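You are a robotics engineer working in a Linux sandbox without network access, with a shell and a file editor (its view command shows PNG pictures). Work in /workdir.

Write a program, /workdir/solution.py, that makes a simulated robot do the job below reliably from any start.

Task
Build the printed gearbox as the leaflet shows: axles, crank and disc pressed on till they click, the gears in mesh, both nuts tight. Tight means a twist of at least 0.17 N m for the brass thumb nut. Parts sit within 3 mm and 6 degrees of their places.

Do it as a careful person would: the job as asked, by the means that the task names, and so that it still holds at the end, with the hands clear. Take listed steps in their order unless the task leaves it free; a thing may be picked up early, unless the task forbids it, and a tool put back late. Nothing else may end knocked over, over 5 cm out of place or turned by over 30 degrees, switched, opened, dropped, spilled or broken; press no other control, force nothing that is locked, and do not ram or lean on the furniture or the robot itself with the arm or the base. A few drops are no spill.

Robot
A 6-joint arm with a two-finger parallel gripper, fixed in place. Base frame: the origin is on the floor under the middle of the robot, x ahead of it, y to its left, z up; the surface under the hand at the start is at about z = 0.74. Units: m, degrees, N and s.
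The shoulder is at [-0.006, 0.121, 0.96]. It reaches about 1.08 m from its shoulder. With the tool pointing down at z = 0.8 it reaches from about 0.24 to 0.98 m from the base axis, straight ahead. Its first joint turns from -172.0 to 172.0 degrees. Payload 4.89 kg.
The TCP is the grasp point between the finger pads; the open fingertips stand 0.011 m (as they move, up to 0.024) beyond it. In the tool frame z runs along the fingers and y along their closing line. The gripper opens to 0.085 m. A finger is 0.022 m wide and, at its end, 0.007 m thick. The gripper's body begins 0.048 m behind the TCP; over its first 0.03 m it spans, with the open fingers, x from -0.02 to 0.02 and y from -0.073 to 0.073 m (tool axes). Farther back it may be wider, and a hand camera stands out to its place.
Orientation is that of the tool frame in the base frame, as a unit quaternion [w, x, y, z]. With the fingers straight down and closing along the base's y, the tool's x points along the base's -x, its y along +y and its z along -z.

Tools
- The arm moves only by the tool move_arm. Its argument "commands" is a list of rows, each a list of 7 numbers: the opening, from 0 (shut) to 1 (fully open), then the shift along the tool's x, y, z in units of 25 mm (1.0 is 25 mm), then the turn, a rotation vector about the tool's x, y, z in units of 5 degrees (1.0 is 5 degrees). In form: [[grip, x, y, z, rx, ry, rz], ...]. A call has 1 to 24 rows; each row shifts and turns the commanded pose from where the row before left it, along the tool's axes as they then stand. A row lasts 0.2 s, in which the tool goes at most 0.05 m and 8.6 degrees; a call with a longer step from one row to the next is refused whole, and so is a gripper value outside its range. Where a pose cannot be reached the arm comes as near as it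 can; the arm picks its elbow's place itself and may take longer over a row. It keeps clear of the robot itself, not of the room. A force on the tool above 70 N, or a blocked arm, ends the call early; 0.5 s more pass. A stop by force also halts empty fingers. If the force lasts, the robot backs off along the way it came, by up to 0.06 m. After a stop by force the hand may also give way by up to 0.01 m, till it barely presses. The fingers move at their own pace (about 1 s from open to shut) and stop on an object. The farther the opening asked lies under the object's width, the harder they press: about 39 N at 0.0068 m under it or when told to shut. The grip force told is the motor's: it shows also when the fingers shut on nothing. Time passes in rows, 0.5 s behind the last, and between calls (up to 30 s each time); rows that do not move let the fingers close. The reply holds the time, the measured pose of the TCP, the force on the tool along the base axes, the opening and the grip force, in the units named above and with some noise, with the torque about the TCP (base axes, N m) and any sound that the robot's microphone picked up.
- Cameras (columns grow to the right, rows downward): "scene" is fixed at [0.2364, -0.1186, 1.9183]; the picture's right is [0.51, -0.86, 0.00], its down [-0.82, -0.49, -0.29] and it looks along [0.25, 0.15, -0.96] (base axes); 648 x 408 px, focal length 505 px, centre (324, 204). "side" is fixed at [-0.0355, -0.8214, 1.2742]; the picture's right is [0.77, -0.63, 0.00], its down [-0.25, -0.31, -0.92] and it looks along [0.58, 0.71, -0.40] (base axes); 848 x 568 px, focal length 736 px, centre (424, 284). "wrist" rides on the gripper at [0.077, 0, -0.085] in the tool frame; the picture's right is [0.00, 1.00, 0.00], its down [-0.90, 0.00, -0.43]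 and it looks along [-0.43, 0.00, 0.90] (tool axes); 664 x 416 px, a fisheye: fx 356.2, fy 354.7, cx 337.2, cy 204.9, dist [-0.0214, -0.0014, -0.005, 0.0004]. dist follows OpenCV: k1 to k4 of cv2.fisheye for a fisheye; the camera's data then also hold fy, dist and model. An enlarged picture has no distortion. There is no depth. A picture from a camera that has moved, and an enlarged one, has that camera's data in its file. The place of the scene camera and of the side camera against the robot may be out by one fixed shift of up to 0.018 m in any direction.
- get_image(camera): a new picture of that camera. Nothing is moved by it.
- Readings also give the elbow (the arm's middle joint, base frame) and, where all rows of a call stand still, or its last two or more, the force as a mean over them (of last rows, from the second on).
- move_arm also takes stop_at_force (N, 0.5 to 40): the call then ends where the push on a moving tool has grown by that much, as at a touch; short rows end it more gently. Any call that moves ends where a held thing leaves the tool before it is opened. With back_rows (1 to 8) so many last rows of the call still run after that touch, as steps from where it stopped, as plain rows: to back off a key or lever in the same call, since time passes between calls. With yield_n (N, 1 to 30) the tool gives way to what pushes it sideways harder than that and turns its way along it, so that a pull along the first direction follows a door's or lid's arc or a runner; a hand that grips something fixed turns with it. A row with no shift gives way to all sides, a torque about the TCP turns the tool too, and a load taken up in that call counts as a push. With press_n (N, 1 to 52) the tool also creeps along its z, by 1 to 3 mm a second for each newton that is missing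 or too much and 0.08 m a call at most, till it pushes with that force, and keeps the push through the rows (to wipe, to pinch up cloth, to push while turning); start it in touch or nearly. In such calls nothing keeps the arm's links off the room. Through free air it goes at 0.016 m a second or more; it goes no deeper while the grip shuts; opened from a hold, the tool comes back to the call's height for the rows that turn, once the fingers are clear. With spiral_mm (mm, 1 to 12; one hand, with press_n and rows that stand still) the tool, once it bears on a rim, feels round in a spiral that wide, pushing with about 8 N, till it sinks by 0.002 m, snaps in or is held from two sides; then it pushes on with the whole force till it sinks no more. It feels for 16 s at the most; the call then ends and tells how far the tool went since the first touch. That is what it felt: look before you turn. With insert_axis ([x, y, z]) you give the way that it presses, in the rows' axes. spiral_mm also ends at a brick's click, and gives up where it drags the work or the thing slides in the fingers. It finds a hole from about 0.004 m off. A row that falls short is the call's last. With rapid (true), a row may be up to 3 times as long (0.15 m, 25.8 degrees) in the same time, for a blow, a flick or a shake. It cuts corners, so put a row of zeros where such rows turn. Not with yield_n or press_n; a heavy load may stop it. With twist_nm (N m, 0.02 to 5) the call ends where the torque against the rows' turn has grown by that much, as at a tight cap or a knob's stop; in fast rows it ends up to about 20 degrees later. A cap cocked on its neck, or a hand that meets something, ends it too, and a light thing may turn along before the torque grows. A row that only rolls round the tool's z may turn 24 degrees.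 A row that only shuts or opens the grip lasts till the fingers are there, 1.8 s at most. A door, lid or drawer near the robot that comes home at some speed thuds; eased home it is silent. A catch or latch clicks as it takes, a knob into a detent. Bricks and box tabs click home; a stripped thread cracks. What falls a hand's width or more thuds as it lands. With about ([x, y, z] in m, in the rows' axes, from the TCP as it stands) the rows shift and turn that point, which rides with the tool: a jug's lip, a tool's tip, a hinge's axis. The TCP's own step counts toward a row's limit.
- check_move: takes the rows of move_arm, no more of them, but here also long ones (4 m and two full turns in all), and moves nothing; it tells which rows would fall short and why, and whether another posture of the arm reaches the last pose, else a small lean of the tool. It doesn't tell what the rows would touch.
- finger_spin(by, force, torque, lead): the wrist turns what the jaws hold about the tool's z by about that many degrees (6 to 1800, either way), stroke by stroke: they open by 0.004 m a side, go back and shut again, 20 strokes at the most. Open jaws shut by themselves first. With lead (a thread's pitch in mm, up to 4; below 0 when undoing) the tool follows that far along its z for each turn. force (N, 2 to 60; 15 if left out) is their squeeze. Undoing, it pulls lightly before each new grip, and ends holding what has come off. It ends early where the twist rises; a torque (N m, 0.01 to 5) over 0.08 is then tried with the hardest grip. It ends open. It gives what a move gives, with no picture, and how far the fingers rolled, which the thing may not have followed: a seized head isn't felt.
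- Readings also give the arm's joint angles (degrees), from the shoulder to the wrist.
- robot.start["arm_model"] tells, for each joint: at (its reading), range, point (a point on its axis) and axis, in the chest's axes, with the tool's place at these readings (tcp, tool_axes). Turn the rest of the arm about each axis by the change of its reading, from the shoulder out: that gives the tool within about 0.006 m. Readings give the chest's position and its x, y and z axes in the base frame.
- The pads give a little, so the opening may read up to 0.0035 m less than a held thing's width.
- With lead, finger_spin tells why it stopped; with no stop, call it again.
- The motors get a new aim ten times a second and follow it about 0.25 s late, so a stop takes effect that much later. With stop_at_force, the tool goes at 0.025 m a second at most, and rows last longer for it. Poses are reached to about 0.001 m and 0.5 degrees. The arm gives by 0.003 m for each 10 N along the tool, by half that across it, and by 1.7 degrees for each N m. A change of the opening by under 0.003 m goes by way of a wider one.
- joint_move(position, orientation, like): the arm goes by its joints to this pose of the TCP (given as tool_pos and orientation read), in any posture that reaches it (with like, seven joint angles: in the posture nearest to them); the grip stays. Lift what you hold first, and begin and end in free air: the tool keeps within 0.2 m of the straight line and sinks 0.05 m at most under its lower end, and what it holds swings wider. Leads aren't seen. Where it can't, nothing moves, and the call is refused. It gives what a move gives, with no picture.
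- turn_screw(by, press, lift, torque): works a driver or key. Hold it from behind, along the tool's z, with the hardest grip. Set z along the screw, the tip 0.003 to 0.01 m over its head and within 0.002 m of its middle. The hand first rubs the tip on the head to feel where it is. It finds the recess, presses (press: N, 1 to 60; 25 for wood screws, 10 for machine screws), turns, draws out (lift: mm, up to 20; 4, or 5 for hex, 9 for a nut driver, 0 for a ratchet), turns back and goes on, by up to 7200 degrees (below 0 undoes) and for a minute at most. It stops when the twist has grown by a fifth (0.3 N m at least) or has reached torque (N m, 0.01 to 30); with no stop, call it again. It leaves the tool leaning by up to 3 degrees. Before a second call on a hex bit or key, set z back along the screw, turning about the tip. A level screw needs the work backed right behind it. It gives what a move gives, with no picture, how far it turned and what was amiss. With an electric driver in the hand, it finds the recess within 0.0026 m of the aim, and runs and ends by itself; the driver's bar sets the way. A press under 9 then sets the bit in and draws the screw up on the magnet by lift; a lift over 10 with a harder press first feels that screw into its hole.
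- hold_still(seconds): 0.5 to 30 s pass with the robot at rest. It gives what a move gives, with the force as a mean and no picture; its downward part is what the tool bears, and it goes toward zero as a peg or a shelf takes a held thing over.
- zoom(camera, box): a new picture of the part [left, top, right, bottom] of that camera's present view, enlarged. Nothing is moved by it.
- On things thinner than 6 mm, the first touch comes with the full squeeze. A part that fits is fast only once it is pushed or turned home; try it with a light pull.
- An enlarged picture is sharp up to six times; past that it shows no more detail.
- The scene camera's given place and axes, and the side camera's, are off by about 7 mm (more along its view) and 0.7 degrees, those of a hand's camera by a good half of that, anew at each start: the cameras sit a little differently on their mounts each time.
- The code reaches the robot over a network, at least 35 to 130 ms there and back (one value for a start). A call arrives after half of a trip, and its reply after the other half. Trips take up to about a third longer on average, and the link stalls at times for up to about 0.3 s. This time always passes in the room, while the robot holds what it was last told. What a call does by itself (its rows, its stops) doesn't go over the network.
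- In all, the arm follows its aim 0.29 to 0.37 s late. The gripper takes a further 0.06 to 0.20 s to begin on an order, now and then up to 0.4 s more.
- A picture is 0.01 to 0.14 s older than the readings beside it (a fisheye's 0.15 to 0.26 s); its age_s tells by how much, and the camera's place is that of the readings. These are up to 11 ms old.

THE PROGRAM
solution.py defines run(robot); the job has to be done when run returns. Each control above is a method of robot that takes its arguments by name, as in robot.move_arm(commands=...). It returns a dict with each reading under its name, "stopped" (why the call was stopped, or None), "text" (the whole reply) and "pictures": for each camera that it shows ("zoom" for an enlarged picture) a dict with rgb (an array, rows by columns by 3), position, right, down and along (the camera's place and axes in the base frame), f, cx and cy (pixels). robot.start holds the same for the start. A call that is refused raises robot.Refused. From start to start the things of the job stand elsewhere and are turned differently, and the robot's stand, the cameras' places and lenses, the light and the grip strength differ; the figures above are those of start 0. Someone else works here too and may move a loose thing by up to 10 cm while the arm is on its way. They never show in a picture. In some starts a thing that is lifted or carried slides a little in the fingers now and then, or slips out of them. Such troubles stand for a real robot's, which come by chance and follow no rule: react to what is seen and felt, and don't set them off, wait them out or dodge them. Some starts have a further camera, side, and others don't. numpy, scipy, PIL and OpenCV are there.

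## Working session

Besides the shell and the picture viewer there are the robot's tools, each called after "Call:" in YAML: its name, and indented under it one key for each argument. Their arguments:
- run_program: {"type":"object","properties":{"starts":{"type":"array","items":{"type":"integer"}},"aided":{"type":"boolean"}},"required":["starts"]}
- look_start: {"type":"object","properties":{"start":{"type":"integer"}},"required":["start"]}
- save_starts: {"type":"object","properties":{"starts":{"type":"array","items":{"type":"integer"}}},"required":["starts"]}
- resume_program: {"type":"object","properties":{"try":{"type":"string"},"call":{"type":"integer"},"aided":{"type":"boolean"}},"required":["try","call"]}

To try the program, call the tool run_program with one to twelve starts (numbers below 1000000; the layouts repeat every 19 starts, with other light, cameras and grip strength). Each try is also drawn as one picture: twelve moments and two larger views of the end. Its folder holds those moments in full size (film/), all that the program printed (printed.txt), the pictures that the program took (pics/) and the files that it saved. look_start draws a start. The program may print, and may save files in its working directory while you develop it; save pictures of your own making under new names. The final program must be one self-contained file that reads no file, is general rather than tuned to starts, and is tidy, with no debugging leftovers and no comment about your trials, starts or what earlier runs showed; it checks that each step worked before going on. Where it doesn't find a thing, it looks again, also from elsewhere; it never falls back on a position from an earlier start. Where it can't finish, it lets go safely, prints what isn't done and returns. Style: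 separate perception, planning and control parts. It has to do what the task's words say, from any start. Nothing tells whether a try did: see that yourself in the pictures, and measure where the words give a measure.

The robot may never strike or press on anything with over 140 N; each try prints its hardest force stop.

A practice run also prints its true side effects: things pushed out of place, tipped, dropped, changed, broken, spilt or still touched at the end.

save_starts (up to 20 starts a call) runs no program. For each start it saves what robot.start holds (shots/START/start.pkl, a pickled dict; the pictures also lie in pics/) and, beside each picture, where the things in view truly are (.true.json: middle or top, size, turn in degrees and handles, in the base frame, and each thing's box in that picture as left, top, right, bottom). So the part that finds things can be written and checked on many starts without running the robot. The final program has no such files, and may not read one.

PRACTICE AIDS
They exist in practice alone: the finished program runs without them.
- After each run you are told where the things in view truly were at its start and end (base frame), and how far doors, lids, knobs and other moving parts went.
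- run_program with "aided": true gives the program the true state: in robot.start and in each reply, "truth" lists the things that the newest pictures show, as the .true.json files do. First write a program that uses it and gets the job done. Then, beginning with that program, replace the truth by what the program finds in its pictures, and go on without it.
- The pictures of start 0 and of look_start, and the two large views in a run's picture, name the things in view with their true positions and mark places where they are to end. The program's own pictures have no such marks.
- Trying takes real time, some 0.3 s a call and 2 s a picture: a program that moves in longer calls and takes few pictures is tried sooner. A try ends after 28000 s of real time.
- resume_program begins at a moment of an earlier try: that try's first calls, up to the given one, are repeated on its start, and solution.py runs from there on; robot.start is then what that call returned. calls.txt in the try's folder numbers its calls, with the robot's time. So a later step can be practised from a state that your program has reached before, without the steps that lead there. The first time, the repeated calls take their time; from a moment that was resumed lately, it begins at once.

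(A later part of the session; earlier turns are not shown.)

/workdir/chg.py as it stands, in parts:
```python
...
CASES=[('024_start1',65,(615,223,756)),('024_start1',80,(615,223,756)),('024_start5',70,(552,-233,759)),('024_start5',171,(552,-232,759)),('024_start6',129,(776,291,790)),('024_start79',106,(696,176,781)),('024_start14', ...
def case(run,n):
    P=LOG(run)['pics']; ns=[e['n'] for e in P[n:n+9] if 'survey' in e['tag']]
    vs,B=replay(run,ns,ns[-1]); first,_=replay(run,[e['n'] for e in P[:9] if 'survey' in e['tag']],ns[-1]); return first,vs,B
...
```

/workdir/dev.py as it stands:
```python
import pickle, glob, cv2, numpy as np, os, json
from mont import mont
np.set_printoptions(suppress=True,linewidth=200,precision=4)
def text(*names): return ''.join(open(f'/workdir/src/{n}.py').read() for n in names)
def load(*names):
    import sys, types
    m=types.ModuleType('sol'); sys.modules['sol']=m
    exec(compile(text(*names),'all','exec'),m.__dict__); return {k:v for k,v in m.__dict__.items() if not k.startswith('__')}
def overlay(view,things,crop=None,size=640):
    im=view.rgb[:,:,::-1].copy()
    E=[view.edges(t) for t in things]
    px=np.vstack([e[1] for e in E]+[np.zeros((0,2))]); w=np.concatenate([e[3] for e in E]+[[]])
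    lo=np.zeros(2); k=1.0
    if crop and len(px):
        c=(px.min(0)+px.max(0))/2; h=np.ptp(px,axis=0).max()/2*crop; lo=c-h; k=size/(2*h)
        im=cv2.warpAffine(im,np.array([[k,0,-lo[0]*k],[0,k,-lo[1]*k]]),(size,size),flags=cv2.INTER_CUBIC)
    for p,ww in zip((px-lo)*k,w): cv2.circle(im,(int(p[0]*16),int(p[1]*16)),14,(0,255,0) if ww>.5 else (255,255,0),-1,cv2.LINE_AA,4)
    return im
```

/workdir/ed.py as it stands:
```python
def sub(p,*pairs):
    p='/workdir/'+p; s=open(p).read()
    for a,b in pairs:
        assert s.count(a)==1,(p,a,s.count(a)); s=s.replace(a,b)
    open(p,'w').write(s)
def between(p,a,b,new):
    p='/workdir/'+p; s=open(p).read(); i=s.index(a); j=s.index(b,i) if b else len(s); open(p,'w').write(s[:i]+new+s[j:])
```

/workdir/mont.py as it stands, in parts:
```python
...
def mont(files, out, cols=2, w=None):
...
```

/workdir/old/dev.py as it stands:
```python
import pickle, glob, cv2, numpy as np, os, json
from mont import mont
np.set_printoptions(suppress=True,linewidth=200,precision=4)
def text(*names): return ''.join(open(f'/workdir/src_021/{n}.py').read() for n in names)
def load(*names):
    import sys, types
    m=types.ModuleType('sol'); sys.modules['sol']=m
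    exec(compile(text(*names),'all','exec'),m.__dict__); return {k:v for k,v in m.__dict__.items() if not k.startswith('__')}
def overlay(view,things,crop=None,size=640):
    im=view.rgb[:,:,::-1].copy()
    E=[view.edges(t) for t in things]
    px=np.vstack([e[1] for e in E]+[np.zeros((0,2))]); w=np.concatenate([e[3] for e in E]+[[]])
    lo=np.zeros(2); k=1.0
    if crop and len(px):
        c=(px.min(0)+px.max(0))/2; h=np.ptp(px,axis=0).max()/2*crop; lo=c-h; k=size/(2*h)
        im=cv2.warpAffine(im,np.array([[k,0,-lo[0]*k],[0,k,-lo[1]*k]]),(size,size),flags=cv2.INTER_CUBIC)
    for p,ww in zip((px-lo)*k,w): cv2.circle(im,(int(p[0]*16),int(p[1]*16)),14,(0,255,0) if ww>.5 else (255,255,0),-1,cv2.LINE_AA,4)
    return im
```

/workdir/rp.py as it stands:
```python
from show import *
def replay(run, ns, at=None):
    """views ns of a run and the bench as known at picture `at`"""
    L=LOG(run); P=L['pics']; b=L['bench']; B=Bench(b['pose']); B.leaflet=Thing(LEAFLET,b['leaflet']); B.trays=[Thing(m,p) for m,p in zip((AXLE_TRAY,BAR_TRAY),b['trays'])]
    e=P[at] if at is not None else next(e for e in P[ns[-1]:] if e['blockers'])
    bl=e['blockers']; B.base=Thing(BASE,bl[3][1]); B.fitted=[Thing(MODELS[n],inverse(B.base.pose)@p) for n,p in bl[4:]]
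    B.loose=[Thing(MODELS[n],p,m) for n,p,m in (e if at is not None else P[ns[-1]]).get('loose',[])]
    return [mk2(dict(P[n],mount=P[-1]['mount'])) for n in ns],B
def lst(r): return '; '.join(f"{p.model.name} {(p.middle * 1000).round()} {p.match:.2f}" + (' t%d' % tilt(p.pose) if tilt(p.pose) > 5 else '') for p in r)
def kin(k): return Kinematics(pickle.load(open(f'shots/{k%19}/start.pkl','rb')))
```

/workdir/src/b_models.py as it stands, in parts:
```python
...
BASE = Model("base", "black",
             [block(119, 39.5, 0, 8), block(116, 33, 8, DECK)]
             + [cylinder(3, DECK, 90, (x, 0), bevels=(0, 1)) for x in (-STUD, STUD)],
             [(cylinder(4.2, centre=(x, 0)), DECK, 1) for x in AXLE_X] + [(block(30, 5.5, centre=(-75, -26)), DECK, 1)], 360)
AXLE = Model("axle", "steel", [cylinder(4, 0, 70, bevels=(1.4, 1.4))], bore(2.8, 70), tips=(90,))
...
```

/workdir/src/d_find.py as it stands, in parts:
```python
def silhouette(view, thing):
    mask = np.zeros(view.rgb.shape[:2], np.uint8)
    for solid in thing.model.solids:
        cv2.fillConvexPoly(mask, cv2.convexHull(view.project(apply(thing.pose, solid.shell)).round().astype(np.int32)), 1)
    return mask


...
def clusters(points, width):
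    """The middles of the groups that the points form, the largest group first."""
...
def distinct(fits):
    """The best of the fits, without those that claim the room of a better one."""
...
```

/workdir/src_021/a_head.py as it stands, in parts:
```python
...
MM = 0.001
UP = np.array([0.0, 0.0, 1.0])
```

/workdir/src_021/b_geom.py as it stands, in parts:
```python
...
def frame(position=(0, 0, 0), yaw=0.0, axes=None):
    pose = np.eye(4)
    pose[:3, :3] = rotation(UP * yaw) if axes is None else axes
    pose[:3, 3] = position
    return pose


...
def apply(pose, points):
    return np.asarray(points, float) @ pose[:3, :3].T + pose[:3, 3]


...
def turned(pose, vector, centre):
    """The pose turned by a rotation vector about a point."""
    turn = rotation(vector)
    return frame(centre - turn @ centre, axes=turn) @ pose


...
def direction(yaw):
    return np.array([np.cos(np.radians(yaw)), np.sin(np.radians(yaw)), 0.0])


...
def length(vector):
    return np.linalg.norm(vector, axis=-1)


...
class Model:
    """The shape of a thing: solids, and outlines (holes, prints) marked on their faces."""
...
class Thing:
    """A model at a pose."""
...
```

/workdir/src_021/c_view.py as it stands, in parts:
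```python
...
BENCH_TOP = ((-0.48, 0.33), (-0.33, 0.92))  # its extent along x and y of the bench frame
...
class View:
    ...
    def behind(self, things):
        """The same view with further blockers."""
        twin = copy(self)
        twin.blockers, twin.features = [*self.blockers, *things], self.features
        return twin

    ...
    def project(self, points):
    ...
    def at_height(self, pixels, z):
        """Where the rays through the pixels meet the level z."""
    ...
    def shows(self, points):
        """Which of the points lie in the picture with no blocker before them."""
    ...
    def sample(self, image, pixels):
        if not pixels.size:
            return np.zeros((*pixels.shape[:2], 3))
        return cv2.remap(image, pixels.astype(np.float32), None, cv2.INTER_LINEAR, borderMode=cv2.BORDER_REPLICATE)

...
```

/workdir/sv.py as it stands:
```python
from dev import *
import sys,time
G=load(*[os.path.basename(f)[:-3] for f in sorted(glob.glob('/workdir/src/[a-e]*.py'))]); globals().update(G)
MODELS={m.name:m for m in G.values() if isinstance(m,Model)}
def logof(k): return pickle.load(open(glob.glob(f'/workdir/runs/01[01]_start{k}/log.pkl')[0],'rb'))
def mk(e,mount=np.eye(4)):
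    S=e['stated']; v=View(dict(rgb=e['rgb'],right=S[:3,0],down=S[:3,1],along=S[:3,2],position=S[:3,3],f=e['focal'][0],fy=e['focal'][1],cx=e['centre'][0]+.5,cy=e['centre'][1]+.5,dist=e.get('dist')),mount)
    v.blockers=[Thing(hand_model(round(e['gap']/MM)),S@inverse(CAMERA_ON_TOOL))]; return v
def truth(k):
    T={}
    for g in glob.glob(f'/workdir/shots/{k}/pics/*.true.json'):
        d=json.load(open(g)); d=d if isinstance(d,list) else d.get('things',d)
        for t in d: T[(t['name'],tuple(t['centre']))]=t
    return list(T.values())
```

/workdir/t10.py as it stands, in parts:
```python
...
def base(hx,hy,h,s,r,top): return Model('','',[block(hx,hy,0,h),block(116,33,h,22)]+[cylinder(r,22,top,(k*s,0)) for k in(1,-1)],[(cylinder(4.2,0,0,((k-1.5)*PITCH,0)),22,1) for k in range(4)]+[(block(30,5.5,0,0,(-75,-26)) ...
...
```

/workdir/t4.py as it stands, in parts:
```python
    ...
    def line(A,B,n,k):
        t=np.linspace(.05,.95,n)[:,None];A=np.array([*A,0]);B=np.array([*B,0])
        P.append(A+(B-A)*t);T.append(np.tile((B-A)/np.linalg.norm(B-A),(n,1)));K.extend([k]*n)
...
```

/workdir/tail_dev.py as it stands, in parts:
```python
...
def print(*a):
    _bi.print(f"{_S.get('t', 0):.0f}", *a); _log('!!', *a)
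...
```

```bash
cd /workdir && cat tail_dev.py tr.sh show.py ed.py; diff <(cat src_021/*.py) <(cat src/*.py) | head -220
```

```text
# ---- development logging
import pickle as _pk, time as _time, traceback as _tb, builtins as _bi
np.set_printoptions(suppress=True, linewidth=220, precision=4)
_out = open('trace.txt', 'w'); _pics = []; _S = {}
def _log(*a):
    _bi.print(f"{_S.get('t', 0):7.1f}", *a, file=_out, flush=True)
def print(*a):
    _bi.print(f"{_S.get('t', 0):.0f}", *a); _log('!!', *a)
def _fmt(t):
    if t is None: return 'None'
    return f"{t.model.name} {(t.position * 1000).round(1)} yaw {t.yaw:.1f} tilt {tilt(t.pose):.1f} m {t.match:.2f}"
_read = Arm.read
def _read2(self, reply):
    _read(self, reply); _S['t'] = reply['time']; _S['arm'] = self
    extra = [l for l in reply['text'].split('\n') if l and not l.startswith(('time', 'tool_pos', 'orientation', 'ft_force', 'moment', 'finger_', 'joint', 'elbow', 'chest', 'stopped', 'mean force', 'truth'))]
    import sys
    f = sys._getframe(1); names = []
    while f and len(names) < 3:
        if f.f_code.co_name not in ('follow', 'move', 'shift', '_w', '<listcomp>', '<lambda>'): names.append(f.f_code.co_name)
        f = f.f_back
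    h = ''
    if self.held is not None and 'bench' in _S: h = 'held@' + str((apply(inverse(_S['bench'].base.pose), self.load.position) * 1000 - [0, 0, DECK]).round(1))
    _log('  ', '<'.join(names[:2]), (self.pose[:3, 3] * 1000).round(1), h, 'F', reply['ft_force'], 'Mz', reply['moment'][2], 'gap', reply['finger_gap'], reply['finger_force'], str(extra)[:200] if extra else '', (reply['stopped'] or '')[:130])
    return reply
Arm.read = _read2
_view = Arm.view
def _view2(self, centre=None, radius=0.0):
    import sys
    v = _view(self, centre, radius); f = sys._getframe(1); names = []
    while f and len(names) < 2:
        if f.f_code.co_name not in ('view', '_w', '<listcomp>', '<lambda>'): names.append(f.f_code.co_name)
        f = f.f_back
    v.entry = dict(n=len(_pics), t=_S['t'], tag='<'.join(names), step=_S.get('step'), jpg=cv2.imencode('.jpg', v.rgb, [1, 96, cv2.IMWRITE_JPEG_SAMPLING_FACTOR, cv2.IMWRITE_JPEG_SAMPLING_FACTOR_444])[1], stated=v.stated, focal=v.focal, centre=v.centre, dist=v.fisheye, gap=self.gap, mount=self.mount, things=[],
                   blockers=[(b.model.name, b.pose) for b in (_S['bench'].fixed if 'bench' in _S and _S['bench'].base else [])], loose=[(b.model.name, b.pose, b.match) for b in (_S['bench'].loose if 'bench' in _S else [])], held=self.held and (self.held.model.name, self.held.pose))
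    _pics.append(v.entry); _log('   pic', v.entry['n'], v.entry['tag']); _S['view'] = v
    return v
Arm.view = _view2
def _note(t):
    if t is not None and 'view' in _S: _S['view'].entry['things'].append((t.model.name, t.pose, t.match))
def _wrap(owner, name, after):
    old = getattr(owner, name) if owner else globals()[name]
    def _w(*a, **k):
        t0 = _time.process_time(); r = old(*a, **k); after(r, _time.process_time() - t0, *a); return r
    if owner: setattr(owner, name, _w)
    else: globals()[name] = _w
def _a(r, dt, views, model, tip, point):
    if views[-1].fisheye is None: _note(r); _log(' fit', _fmt(r))
_wrap(None, 'fit_part', _a)
def _a(r, dt, views, part, *a):
    _note(r)
    if views[0].fisheye is None or r.match < 0.4: _log(' refit', _fmt(r), 'moved', ((r.position - part.position) * 1000).round(1))
_wrap(None, 'refit', _a)
def _a(r, dt, view, part, tool, *more):
    _note(r); d = (inverse(tool) @ r.pose)[:3, 3] - (inverse(tool) @ part.pose)[:3, 3]
    _log(' in hand', 'SWING' if len(more) > 2 else '', r.model.name, 'SLID' if length(d) > .0007 else '', 'moved', (d * 1000).round(1), 'tilt %.1f m %.2f (was %.2f)' % (tilt(r.pose), r.match, part.match))
_wrap(None, 'fit_in_hand', _a)
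def _a(r, dt, view, model, base, place, span):
    _note(r); _log(' on pin', model.name, ((apply(inverse(base.pose), r.position) - place) * 1000).round(1), 'yaw %.1f m %.2f' % (wrap(r.yaw - base.yaw), r.match))
_wrap(None, 'fit_on_pin', _a)
def _a(r, dt, self, view): _note(self.base); _log(' base', r, _fmt(self.base))
_wrap(Bench, 'follow_base', _a)
def _a(r, dt, self, base): _S['bench'] = self.bench; _log('calibrated', r, (self.arm.mount[:3, 3] * 1000).round(1), self.bench.base and _fmt(self.bench.base))
_wrap(Scout, 'calibrate', _a)
def _lst(r): return '; '.join(f"{p.model.name} {(p.middle * 1000).round()} {p.match:.2f}" + (' t%d' % tilt(p.pose) if tilt(p.pose) > 5 else '') for p in r)
def _a(r, dt, self, views): _log('resting %.0fs' % dt, _lst(r))
_wrap(Bench, 'resting_parts', _a)
def _a(r, dt, self, views): _log('stray %.0fs' % dt, _lst(r))
_wrap(Bench, 'stray_parts', _a)
def _a(r, dt, self, views):
    if r: _log('ABSENT', (np.array(r) * 1000).round().tolist(), [m.name for m in self.missing])
_wrap(Bench, 'drop_absent', _a)
def _a(r, dt, self, views, model, point, *g):
    if views[-1].fisheye is None: _note(r); _log(' anyhow %.0fs' % dt, _fmt(r))
_wrap(Bench, 'fit_anyhow', _a)
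def _a(r, dt, self, part): _log(' dragging %.0fs' % dt, r and (round(180 - tilt(r[0])), r[1]))
_wrap(Planner, 'dragging', _a)
def _a(r, dt, self, part): _log(' shoving %.0fs' % dt, (apply(inverse(self.bench.base.pose), part.middle) * 1000).round(), r and (round(180 - tilt(r[0])), r[1], r[2]))
_wrap(Planner, 'shoving', _a)
def _a(r, dt, self, part, step): _log(' grip %.0fs' % dt, r and f"pitch {180 - tilt(r.pose):.0f} yaw {heading(r.pose[:3, 1]) - 90:.0f} held {((inverse(r.pose) @ r.part.pose)[:3, 3] * 1000).round(1)} w {r.width:.3f} o {r.opening:.3f} direct {r.direct} cost {r.cost:.1f}")
_wrap(Planner, 'grip', _a)
_carry = Builder.carry_out
def _carry2(self, step):
    _S['step'] = STEPS.index(step); _log('=====', _S['step'], step); return _carry(self, step)
Builder.carry_out = _carry2
_run = run
def run(robot):
    try: _run(robot)
    except Exception: print(_tb.format_exc()[-1500:])
    b = _S.get('bench')
    _pk.dump(dict(pics=_pics, bench=b and dict(pose=b.pose, leaflet=b.leaflet.pose, trays=[t.pose for t in b.trays])), open('log.pkl', 'wb')); _out.close()
#!/bin/bash
# tr.sh run from to
awk -v a=$2 -v b=$3 '$1+0>=a && $1+0<=b' runs/$1/trace.txt | sed -E 's/stopped in row//; s/the force on the tool changed by as much as was asked.*/FORCE/; s/it sank and bears again.*(\[.the tool went)/SANK \1/; s/the tool went since the first touch//; s/ +/ /g; s/<carry_out//' | cut -c1-${4:-200}
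from sv import *
def LOG(r): return pickle.load(open(glob.glob(f'/workdir/runs/{r}/log.pkl')[0],'rb'))
def mk2(e):
    e=dict(e,rgb=cv2.imdecode(e['jpg'],1)); return mk(e,e['mount'])
if __name__=='__main__':
    ims=[]
    for r,ns in zip(sys.argv[2::2],sys.argv[3::2]):
        L=LOG(r)['pics']
        for n in ns.split(','):
            e=L[int(n.rstrip('r'))]; v=mk2(e); v.blockers+=[Thing(MODELS[a],p) for a,p in e['blockers'] if a not in [t[0] for t in e['things']]]
            im=overlay(v,[] if n.endswith('r') else [Thing(MODELS[t[0]],t[1]) for t in e['things']]); cv2.putText(im,f"{r[-7:]} {n} {e['tag']}",(5,22),0,.7,(0,255,255),2); ims.append(im)
    mont(ims[:12],'v/a.png',int(sys.argv[1]),1560//int(sys.argv[1]))
def sub(p,*pairs):
    p='/workdir/'+p; s=open(p).read()
    for a,b in pairs:
        assert s.count(a)==1,(p,a,s.count(a)); s=s.replace(a,b)
    open(p,'w').write(s)
def between(p,a,b,new):
    p='/workdir/'+p; s=open(p).read(); i=s.index(a); j=s.index(b,i) if b else len(s); open(p,'w').write(s[:i]+new+s[j:])
360c360,361
< LEANING_BACK = frame(axes=rotation((0, -60, 0)))
---
> BAR_TRAY_PLACE, AXLE_TRAY_PLACE = frame((-0.082, 0, 0)), frame((-0.082, 0.59, 0))    # roughly, in the bench's frame
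> LEAFLET_PLACE = frame((0.095, 0.28, 0), axes=rotation((0, -60, 0)))
686,692c687,693
< def sheen(view, rod):
<     """How much more a rod's stripes of light change at both of its ends than along it; None if it does not show."""
<     runs = np.arange(-8 * MM, rod.model.height + 9 * MM, 2 * MM)
<     line, across = apply(rod.pose, runs[:, None] * UP), np.cross(rod.pose[:3, 2], rod.middle - view.eye)
<     inside = (abs(runs - rod.model.height / 2) < rod.model.height / 2 - 3 * MM) & view.shows(line)
<     if inside.sum() < 8:
<         return None
---
> def sheen(view, rod, reach=0):
>     """How plainly a bright stripe runs along a rod and stops at both of its ends; NaN if the rod does not show.
> 
>     There is one figure for each shift of the rod along itself, in steps of 2 mm, up to `reach` steps either way."""
>     count = round(rod.model.height / (2 * MM))
>     line = apply(rod.pose, np.arange(-4 - reach, count + 5 + reach)[:, None] * UP * 2 * MM)
>     across = np.cross(rod.pose[:3, 2], rod.middle - view.eye)
694,696c695,709
<     stripes = view.sample(view.features, view.project(points))[..., 0]
<     change = length(stripes - np.median(stripes[inside], axis=0)) / 3
<     return min(change[:3].mean(), change[-3:].mean()) - change[inside].mean()
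---
>     shown, stripes = view.shows(line), view.sample(view.features, view.project(points))[..., 0]
>     figures = np.full(2 * reach + 1, np.nan)
>     for first in range(len(figures)):
>         inside = first + 6 + np.flatnonzero(shown[first + 6:first + count + 3])
>         if len(inside) >= 8:
>             profile = np.median(stripes[inside], axis=0)
>             change, peak = length(stripes - profile) / 3, profile.argmax()
>             ridge = profile[peak] - max(profile[:peak + 1].min(), profile[peak:].min())
>             ends = min(change[end:end + 3].mean() for end in (first, first + count + 6))
>             figures[first] = (ends - change[inside].mean()) * min(1.0, ridge / 0.18)
>     return figures
> 
> 
> def mean_sheen(views, rod, reach=0):
>     return np.ma.masked_invalid([sheen(view, rod, reach) for view in views]).mean(0).filled(0)
702c715
<         return np.clip(np.mean([one for one in (sheen(view, thing) for view in views) if one is not None] or 0) / 0.12, 0, 1)
---
>         return np.clip(mean_sheen(views, thing)[0] / 0.12, 0, 1)
780a794,806
> def fit_lying_axle(views, point):
>     """An axle that lies near a point. Its highlights mislead and its ends are faint, so several fits are slid along and compared."""
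>     offsets, fits = grid(10 * MM, 1.5 * MM), []
>     rough = [search(views, [resting(AXLE, 90, yaw, point)], offsets, 1.5 * MM) for yaw in range(0, 180, 4)]
>     for axle in sorted(rough, key=lambda fit: -fit.match)[:5]:
>         axle = refine(views, axle, (2, 2, 0, 0, 0, 5))
>         run = (mean_sheen(views, axle, 14).argmax() - 14) * 2 * MM
>         fits += [axle, refine(views, axle.at(axle.pose @ frame(UP * run)), (2, 2, 0, 0, 0, 5))]
>     for axle in fits:
>         axle.match *= colouring(views, axle)
>     return max(fits, key=lambda fit: fit.match)
> 
> 
782a809,810
>     if model is AXLE and tip:
>         return fit_lying_axle(views, point)
795c823
<     if model is not AXLE or tip:
---
>     if model is not AXLE:
916c944
<         self.leaflet = Thing(LEAFLET, pose @ frame((0.095, 0.28, 0)) @ LEANING_BACK)
---
>         self.leaflet = Thing(LEAFLET, pose @ LEAFLET_PLACE)
932c960,961
<         marks = [(solid.moved(part.position), z + part.position[2] / MM, side) for part in parts for solid, z, side in part.model.marks]
---
>         marks = [(solid.moved(part.position), z + part.position[2] / MM, side)
>                  for part in parts for solid, z, side in part.model.marks]
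945,947c974,980
<         self.leaflet = find_fixture(views, Thing(LEAFLET, self.pose @ frame((0.095, 0.28, 0)) @ LEANING_BACK), 0.13)
<         self.trays = [find_fixture(views, Thing(model, self.pose @ frame(place)), 0.06)
<                       for model, place in ((AXLE_TRAY, (-0.082, 0.59, 0)), (BAR_TRAY, (-0.082, 0, 0)))]
---
>         """Fits the bar's tray, which tells the bench's frame better than the bar does, and then the other fixtures."""
>         poses = [self.pose, *(find_bench(view, self.table) for view in views)]
>         bar_tray = max((find_fixture(views, Thing(BAR_TRAY, pose @ BAR_TRAY_PLACE), 0.06) for pose in poses if pose is not None),
>                        key=lambda tray: tray.match)
>         self.pose = bar_tray.pose @ inverse(BAR_TRAY_PLACE)
>         self.trays = [find_fixture(views, Thing(AXLE_TRAY, self.pose @ AXLE_TRAY_PLACE), 0.08), bar_tray]
>         self.leaflet = find_fixture(views, Thing(LEAFLET, self.pose @ LEAFLET_PLACE), 0.13)
998a1032,1036
>     @property
>     def rack(self):
>         """An axle in each place of the rack."""
>         return [Thing(AXLE, self.trays[0].pose @ frame(np.array(place) * MM)) for place in RACK_PLACES]
> 
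1000,1001c1038
<         for place in RACK_PLACES:
<             axle = Thing(AXLE, self.trays[0].pose @ frame(np.array(place) * MM))
---
>         for axle in self.rack:
1007a1045,1048
>         if part.model is AXLE and not part.tip and any(length(part.middle - axle.middle) < 8 * MM for axle in self.rack):
>             return True
>         if part.model is AXLE and self.base.distance(part.middle)[0] < 2 * MM:    # that is a stud
>             return False
1016a1058,1060
>     def refuted(self, fit):
>         return any(fit.model is other.model and length(fit.middle - other.middle) < 5 * MM for other in self.mistaken)
> 
1019,1021c1063
<         return distinct(fit for fit in fits if fit.match > LIKELY and self.has_room(fit)
<                         and (fit.model is AXLE and not fit.tip or self.can_stay(fit))
<                         and not any(fit.model is other.model and length(fit.middle - other.middle) < 5 * MM for other in self.mistaken))
---
>         return distinct(fit for fit in fits if fit.match > LIKELY and self.has_room(fit) and self.can_stay(fit) and not self.refuted(fit))
1040a1083,1092
>     def landed_axles(self, views, point):
>         """Fits for a missing axle that has come down on its end close to a point."""
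>         views, fits = [view.behind(self.fixed + self.loose) for view in views], []
>         for offset in grid(30 * MM, 15 * MM) if self.missing[AXLE] else ():
>             ground = self.support(point + offset)
>             near = best_views(views, ground + UP * AXLE.height)
>             if len(near) > 1:
>                 fits.append(fit_part(near, AXLE, 0, ground))
>         return self.new_among(filter(self.bears, fits))
> 
1770,1771c1822,1823
<             for find in (bench.resting_parts, bench.stray_parts):
<                 for fit in find(views)[:4]:
---
>             for find in (lambda: bench.resting_parts(views) + bench.landed_axles(views, spot), lambda: bench.stray_parts(views)):
>                 for fit in sorted(find(), key=lambda fit: 0.3 * length(fit.middle - spot) - fit.match)[:4]:
1821,1822c1873,1874
<         """The part of a step on its pin, or None if it does not show there from any of three sides."""
<         bench, place, fits = self.bench, apply(self.bench.base.pose, step.place), []
---
>         """The part of a step on its pin: plainly in its place, or at one height from two sides. None if it is not there."""
>         bench, place, earlier = self.bench, apply(self.bench.base.pose, step.place), []
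1828,1831c1880,1888
<             fits.append(fit_on_pin(view.behind(bench.fixed), step.model, bench.base, step.place, step.travel))
<             if fits[-1].match > 0.55 and (turn is not None or fits[-1].position[2] < place[2] + SEATED):
<                 break
<         return max((fit for fit in fits if fit.match > LIKELY), key=lambda fit: fit.match, default=None)
---
>             fit = fit_on_pin(view.behind(bench.fixed), step.model, bench.base, step.place, step.travel)
>             if fit.match > 0.55 and fit.position[2] < place[2] + SEATED:
>                 return fit
>             for other in earlier:
>                 worse, better = sorted((fit, other), key=lambda fit: fit.match)
>                 if worse.match > 0.33 and better.match > LIKELY and abs(fit.position[2] - other.position[2]) < 3 * MM:
>                     return better
>             earlier.append(fit)
>         return None
```

```bash
cd /workdir && cp -r src src_024 && python chg.py && cat sv.py
```

```text
024_start1 20 1; 024_start1 29 0; 024_start1 26 0; 024_start1 30 1; 
024_start1 89 60; 024_start1 94 60; 024_start1 86 60; 024_start1 88 59; 
024_start5 19 0; 024_start5 21 0; 024_start5 22 0; 024_start5 20 0; 
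024_start5 20 1; 024_start5 20 0; 024_start5 20 0; 024_start5 16 1; 
024_start6 16 1; 024_start6 22 1; 024_start6 22 0; 024_start6 61 20; 
024_start79 60 12; 024_start79 68 7; 024_start79 101 7; 024_start79 87 7; 
 [747.  37. 755.] t111 y-130.0; [686.  78. 783.] t180 y114.0; [685. 117. 783.] t180 y19.0
  508.1    pic 87 on_pin<carry_out
  508.1  base True base [685.2  97.7 739.3] yaw -89.7 tilt 0.0 m 0.75
  508
from dev import *
import sys,time
G=load(*[os.path.basename(f)[:-3] for f in sorted(glob.glob('/workdir/src/[a-e]*.py'))]); globals().update(G)
MODELS={m.name:m for m in G.values() if isinstance(m,Model)}
def logof(k): return pickle.load(open(glob.glob(f'/workdir/runs/01[01]_start{k}/log.pkl')[0],'rb'))
def mk(e,mount=np.eye(4)):
    S=e['stated']; v=View(dict(rgb=e['rgb'],right=S[:3,0],down=S[:3,1],along=S[:3,2],position=S[:3,3],f=e['focal'][0],fy=e['focal'][1],cx=e['centre'][0]+.5,cy=e['centre'][1]+.5,dist=e.get('dist')),mount)
    v.blockers=[Thing(hand_model(round(e['gap']/MM)),S@inverse(CAMERA_ON_TOOL))]; return v
def truth(k):
    T={}
    for g in glob.glob(f'/workdir/shots/{k}/pics/*.true.json'):
        d=json.load(open(g)); d=d if isinstance(d,list) else d.get('things',d)
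        for t in d: T[(t['name'],tuple(t['centre']))]=t
    return list(T.values())
```

View /workdir/v/a.png

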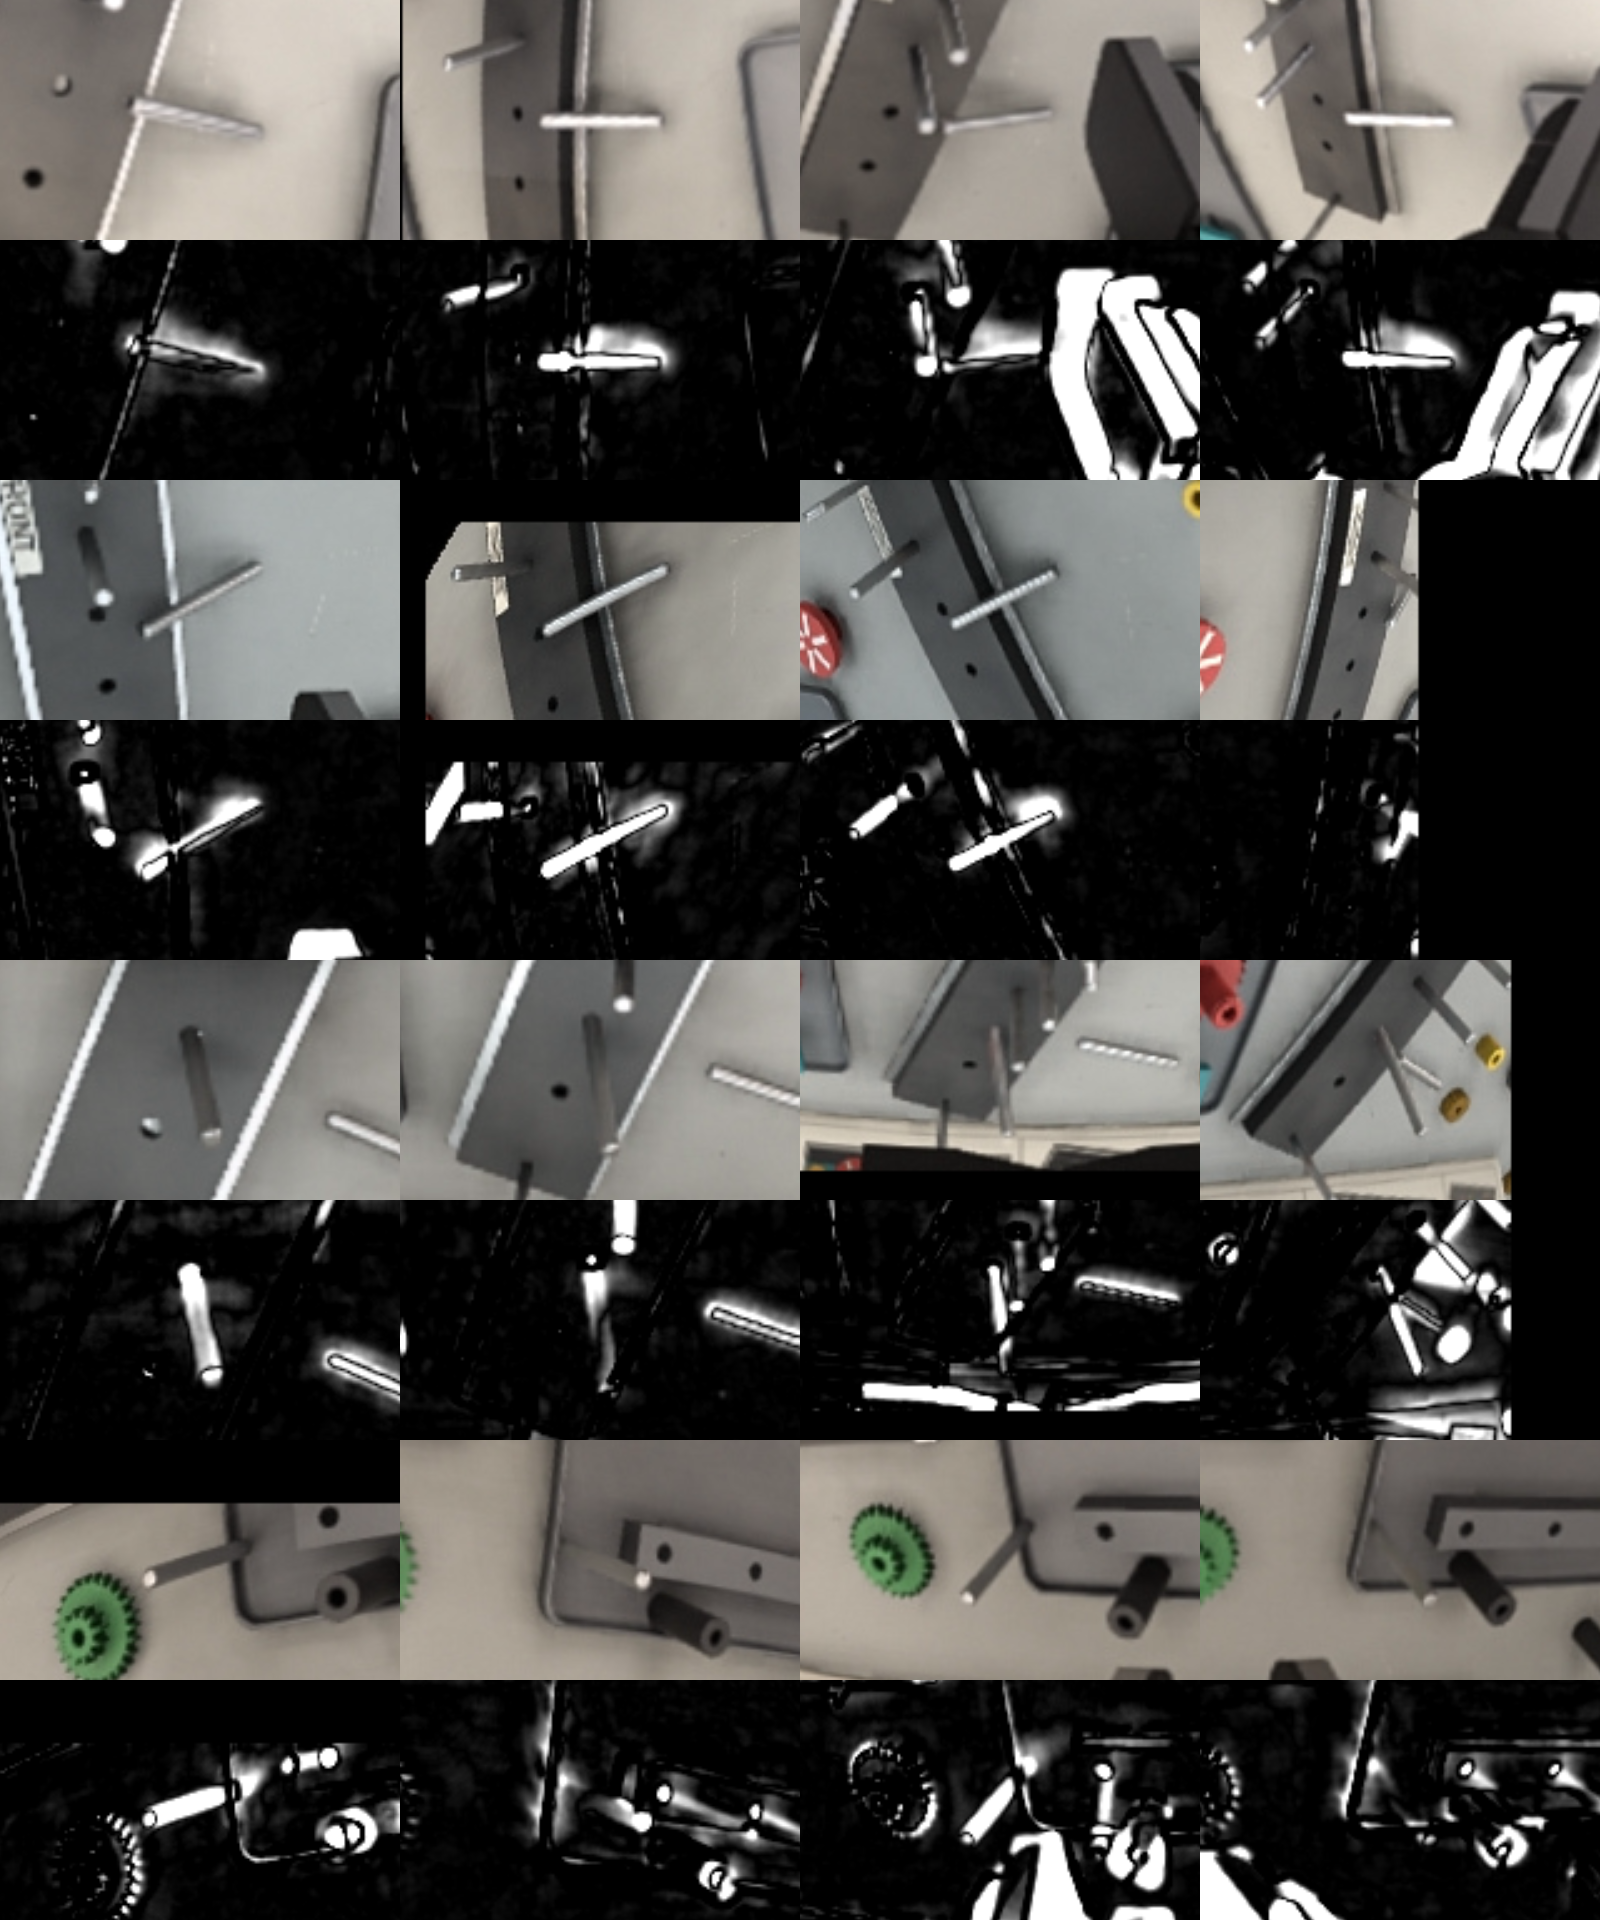

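```bash
cd /workdir && cat > chg2.py <<'EOF'
from chg import *
def novelty(view, earlier, level):
    """How much (0 to 1) each pixel differs from an earlier picture from about the same place; NaN where a blocker shows."""
    pixels = np.stack(np.meshgrid(*map(np.arange, view.size)), -1)
    was, now = earlier.sample(earlier.features, earlier.project(view.at_height(pixels, level))), view.features
    drift = cv2.medianBlur(np.clip((now - was)[..., 0] * 200 + 128, 0, 255).astype(np.uint8), 31) / np.float32(200) - 0.64
    brush = np.ones((3, 3), np.uint8)
    change = np.maximum(now[..., 0] - drift - cv2.dilate(was[..., 0], brush), cv2.erode(was[..., 0], brush) - now[..., 0] + drift)
    change = cv2.GaussianBlur(np.clip(change / 0.15, 0, 1) * (length(now[..., 1:] - was[..., 1:]) < 0.25), (0, 0), 1.2)
    change[cv2.dilate(sum(silhouette(view, thing) for thing in view.blockers), brush, iterations=2) > 0] = np.nan
    return change

def new_rods(views, changes, points):
    def evidence(points):
        flat, total, weight = points.reshape(-1, 3), 0.0, 0.5 ** -4
        for view, change in zip(views, changes):
            column, row = (view.project(flat).round().astype(int) + 1).clip(0, view.size + 1).T
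            seen = np.pad(change, 1, constant_values=np.nan)[row, column]
            share = np.isfinite(seen) / length(flat - view.eye) ** 4
            total, weight = total + np.nan_to_num(seen) * share, weight + share
        return (total / weight).reshape(points.shape[:-1])
    run = np.linspace(2 * MM, AXLE.height - 2 * MM, 14)[:, None] * UP
    around = np.vstack([run[1::2] + direction(yaw) * 12 * MM for yaw in range(0, 360, 90)] + [UP * z * MM for z in (-9, -6, -4, 74, 76, 79)])
    def merit(poses):
        spots = np.vstack([run, around]) @ poses[:, :3, :3].transpose(0, 2, 1) + poses[:, None, :3, 3]
        e = evidence(spots)
        return e[:, :14].mean(1) - e[:, 14:].mean(1)
    scores = evidence(points)
    order = np.argsort(-scores)[:600]
    turns = Rotation.random(300, random_state=0).as_matrix()
    rods = []
    for point in clusters(points[order[scores[order] > 0.3]], 15 * MM)[:25]:
        poses = np.array([frame(point - axes[:, 2] * z * MM, axes=axes) for axes in turns for z in (10, 22, 35, 48, 60)])
        pose = poses[merit(poses).argmax()]
        rng = np.random.default_rng(0)
        for width in (3, 2, 1.5, 1, 0.7):
            poses = np.array([pose] + [pose @ turned(frame(n[:3] * [1, 1, 2] * MM), n[3:] * 2, UP * 0.035) for n in rng.normal(0, width, (150, 6))])
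            pose = poses[merit(poses).argmax()]
        rods.append(Thing(AXLE, pose, merit(pose[None])[0]))
    return distinct(rods)

def find(first, vs, B):
    rack = B.rack
    vs = [v.behind([B.leaflet, *B.assembly, *B.loose, *rack]) for v in vs]
    pairs = [(v, min(first, key=lambda f: length(f.eye - v.eye))) for v in vs]
    pairs = [(v, f) for v, f in pairs if length(f.eye - v.eye) < 0.12]
    ch = [novelty(v.behind(f.blockers), f, B.table + 0.015) for v, f in pairs]
    xs, ys = (np.arange(low, high, 5 * MM) for low, high in BENCH_TOP)
    pts = apply(B.pose, np.stack(np.meshgrid(xs, ys, np.arange(4, 70, 6) * MM), -1).reshape(-1, 3))
    return new_rods([v for v, f in pairs], ch, pts), pairs, ch
if __name__=='__main__':
    for run,n,c in CASES:
        c = c or (747,37,755)
        first,vs,B=case(run,n); t=time.time()
        r,pairs,ch=find(first,vs,B)
        print(run,n,c,len(pairs),'%.0fs'%(time.time()-t),lst(r[:5]))
EOF
python chg2.py
```

```text
024_start1 65 (615, 223, 756) 9 3s axle [1009. -164.  822.] 0.69 t34; axle [ 299. -238.  836.] 0.59 t17; axle [1042. -149.  792.] 0.59 t30; axle [ 299. -189.  827.] 0.58 t156; axle [684. 145. 809.] 0.57
024_start1 80 (615, 223, 756) 8 3s axle [ 828. -434.  810.] 0.77 t30; axle [ 833. -441.  762.] 0.72 t25; axle [687. 141. 822.] 0.69 t169; axle [ 905. -432.  824.] 0.66 t30; axle [ 929. -430.  834.] 0.66 t32
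024_start5 70 (552, -233, 759) 9 3s axle [ 958. -178.  820.] 0.82 t162; axle [ 865. -271.  822.] 0.67 t28; axle [  42. -454.  830.] 0.67 t7; axle [ 281. -216.  831.] 0.64 t154; axle [ 912. -226.  805.] 0.63 t14
024_start5 171 (552, -232, 759) 9 3s axle [  62. -433.  846.] 0.71 t10; axle [ 967. -184.  770.] 0.70 t14; axle [ 281. -213.  833.] 0.67 t167; axle [ 917. -213.  785.] 0.63 t20; axle [ 874. -271.  831.] 0.63 t30
024_start6 129 (776, 291, 790) 9 3s axle [1006.   66.  773.] 0.79 t34; axle [1010.   10.  817.] 0.77 t150; axle [481. -54. 830.] 0.72 t163; axle [166. 258. 835.] 0.71; axle [852. 312. 812.] 0.70 t23
024_start79 106 (696, 176, 781) 8 3s axle [ 709. -388.  787.] 0.72 t25; axle [ 709. -324.  787.] 0.71 t13; axle [ 709. -346.  788.] 0.70 t22; axle [ 708. -302.  786.] 0.70 t171; axle [ 708. -290.  788.] 0.68 t7
024_start14 104 (747, 37, 755) 9 3s axle [296.  75. 835.] 0.73 t177; axle [693.  76. 776.] 0.72; axle [693. 116. 767.] 0.70 t174; axle [296.  49. 840.] 0.70 t169; axle [765. 440. 759.] 0.62
```

```bash
cd /workdir && cat > t108.py <<'EOF'
from chg2 import *
run,n,c=CASES[int(sys.argv[1])]
first,vs,B=case(run,n); r,pairs,ch=find(first,vs,B); ims=[]
for (v,f),d in zip(pairs,ch):
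    g=cv2.cvtColor((np.nan_to_num(d)*255).astype(np.uint8),cv2.COLOR_GRAY2BGR); g[np.isnan(d)]=(90,0,0)
    for k,rod in enumerate(r[:5]):
        p=v.project(apply(rod.pose,[[0,0,0],[0,0,.07]])).astype(int); cv2.line(g,tuple(p[0].tolist()),tuple(p[1].tolist()),(0,0,255),1); cv2.putText(g,str(k),tuple(p[1].tolist()),0,.6,(0,255,255),1)
    ims.append(g)
mont(ims,'v/a.png',3,560)
EOF
python t108.py 0
```

```text
(no output)
```

View /workdir/v/a.png

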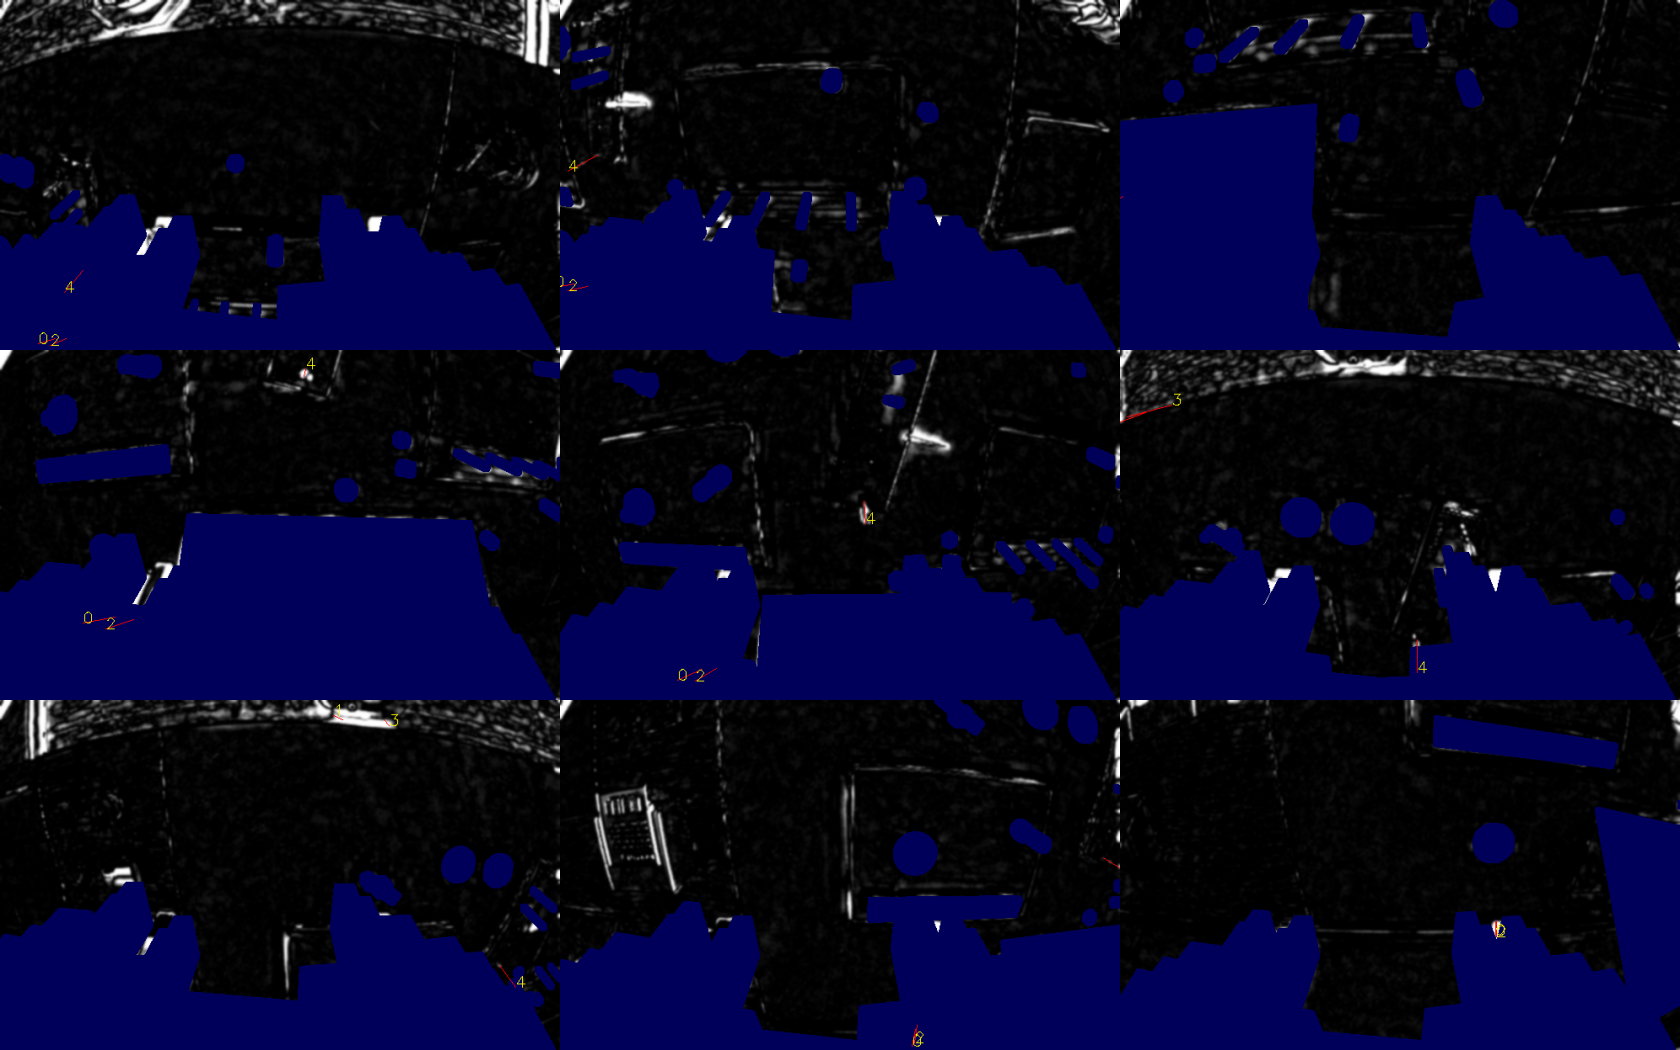

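```bash
cd /workdir && python - <<'EOF'
from ed import *
between('chg2.py',"    def evidence(points):","    run = np.lin",'''    def evidence(points):
        flat, seen = points.reshape(-1, 3), []
        for view, change in zip(views, changes):
            column, row = (view.project(flat).round().astype(int) + 1).clip(0, view.size + 1).T
            seen.append(np.where(length(flat - view.eye) < 0.62, np.pad(change, 1, constant_values=np.nan)[row, column], np.nan))
        ranked = np.sort(np.nan_to_num(seen), axis=0)
        return np.sqrt(ranked[-2] * ranked.sum(0) / np.maximum(np.isfinite(seen).sum(0), 1)).reshape(points.shape[:-1])
''')
sub('chg2.py',("*B.loose, *rack])","*B.loose, *rack, Thing(Model('studs','steel',BASE.solids[2:]),B.base.pose)])"),("iterations=2","iterations=3"))
EOF
python chg2.py
```

```text
024_start1 65 (615, 223, 756) 9 3s axle [614. 243. 773.] 0.73 t153; axle [607. 215. 763.] 0.65 t8; axle [757. 495. 766.] 0.44 t157; axle [ 582. -152.  802.] 0.43 t156; axle [ 626. -284.  738.] 0.33 t6
024_start1 80 (615, 223, 756) 8 3s axle [ 307. -232.  821.] 0.70 t161; axle [609. 170. 826.] 0.69 t157; axle [587. 122. 803.] 0.66 t67; axle [297. 454. 737.] 0.64 t128; axle [620. 122. 771.] 0.63 t22
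024_start5 70 (552, -233, 759) 9 3s axle [ 552. -232.  754.] 0.55 t119; axle [476. -16. 798.] 0.52 t145; axle [ 866. -315.  795.] 0.44 t134; axle [ 544. -198.  785.] 0.40 t43; axle [ 554. -243.  763.] 0.38 t36
024_start5 171 (552, -232, 759) 9 3s axle [ 865. -315.  796.] 0.61 t133; axle [ 553. -230.  752.] 0.61 t125; axle [ 535. -251.  765.] 0.57 t32; axle [ 538. -277.  724.] 0.56 t11; axle [ 969. -181.  753.] 0.49 t150
024_start6 129 (776, 291, 790) 9 3s axle [771. 282. 780.] 0.68 t19; axle [373. 459. 768.] 0.53 t45; axle [459. 605. 774.] 0.52 t36; axle [717. 250. 789.] 0.51 t120; axle [860. 244. 771.] 0.50 t145
024_start79 106 (696, 176, 781) 8 3s axle [578.  79. 732.] 0.84 t18; axle [ 705. -256.  793.] 0.78 t112; axle [ 937. -242.  781.] 0.76 t164; axle [ 494. -590.  758.] 0.69 t24; axle [ 609. -128.  783.] 0.65 t131
024_start14 104 (747, 37, 755) 9 3s axle [736. -31. 803.] 0.54 t46; axle [753.  36. 751.] 0.54 t116; axle [652. 123. 781.] 0.49 t127; axle [730.  43. 818.] 0.49 t38; axle [648.  96. 750.] 0.47 t79
```

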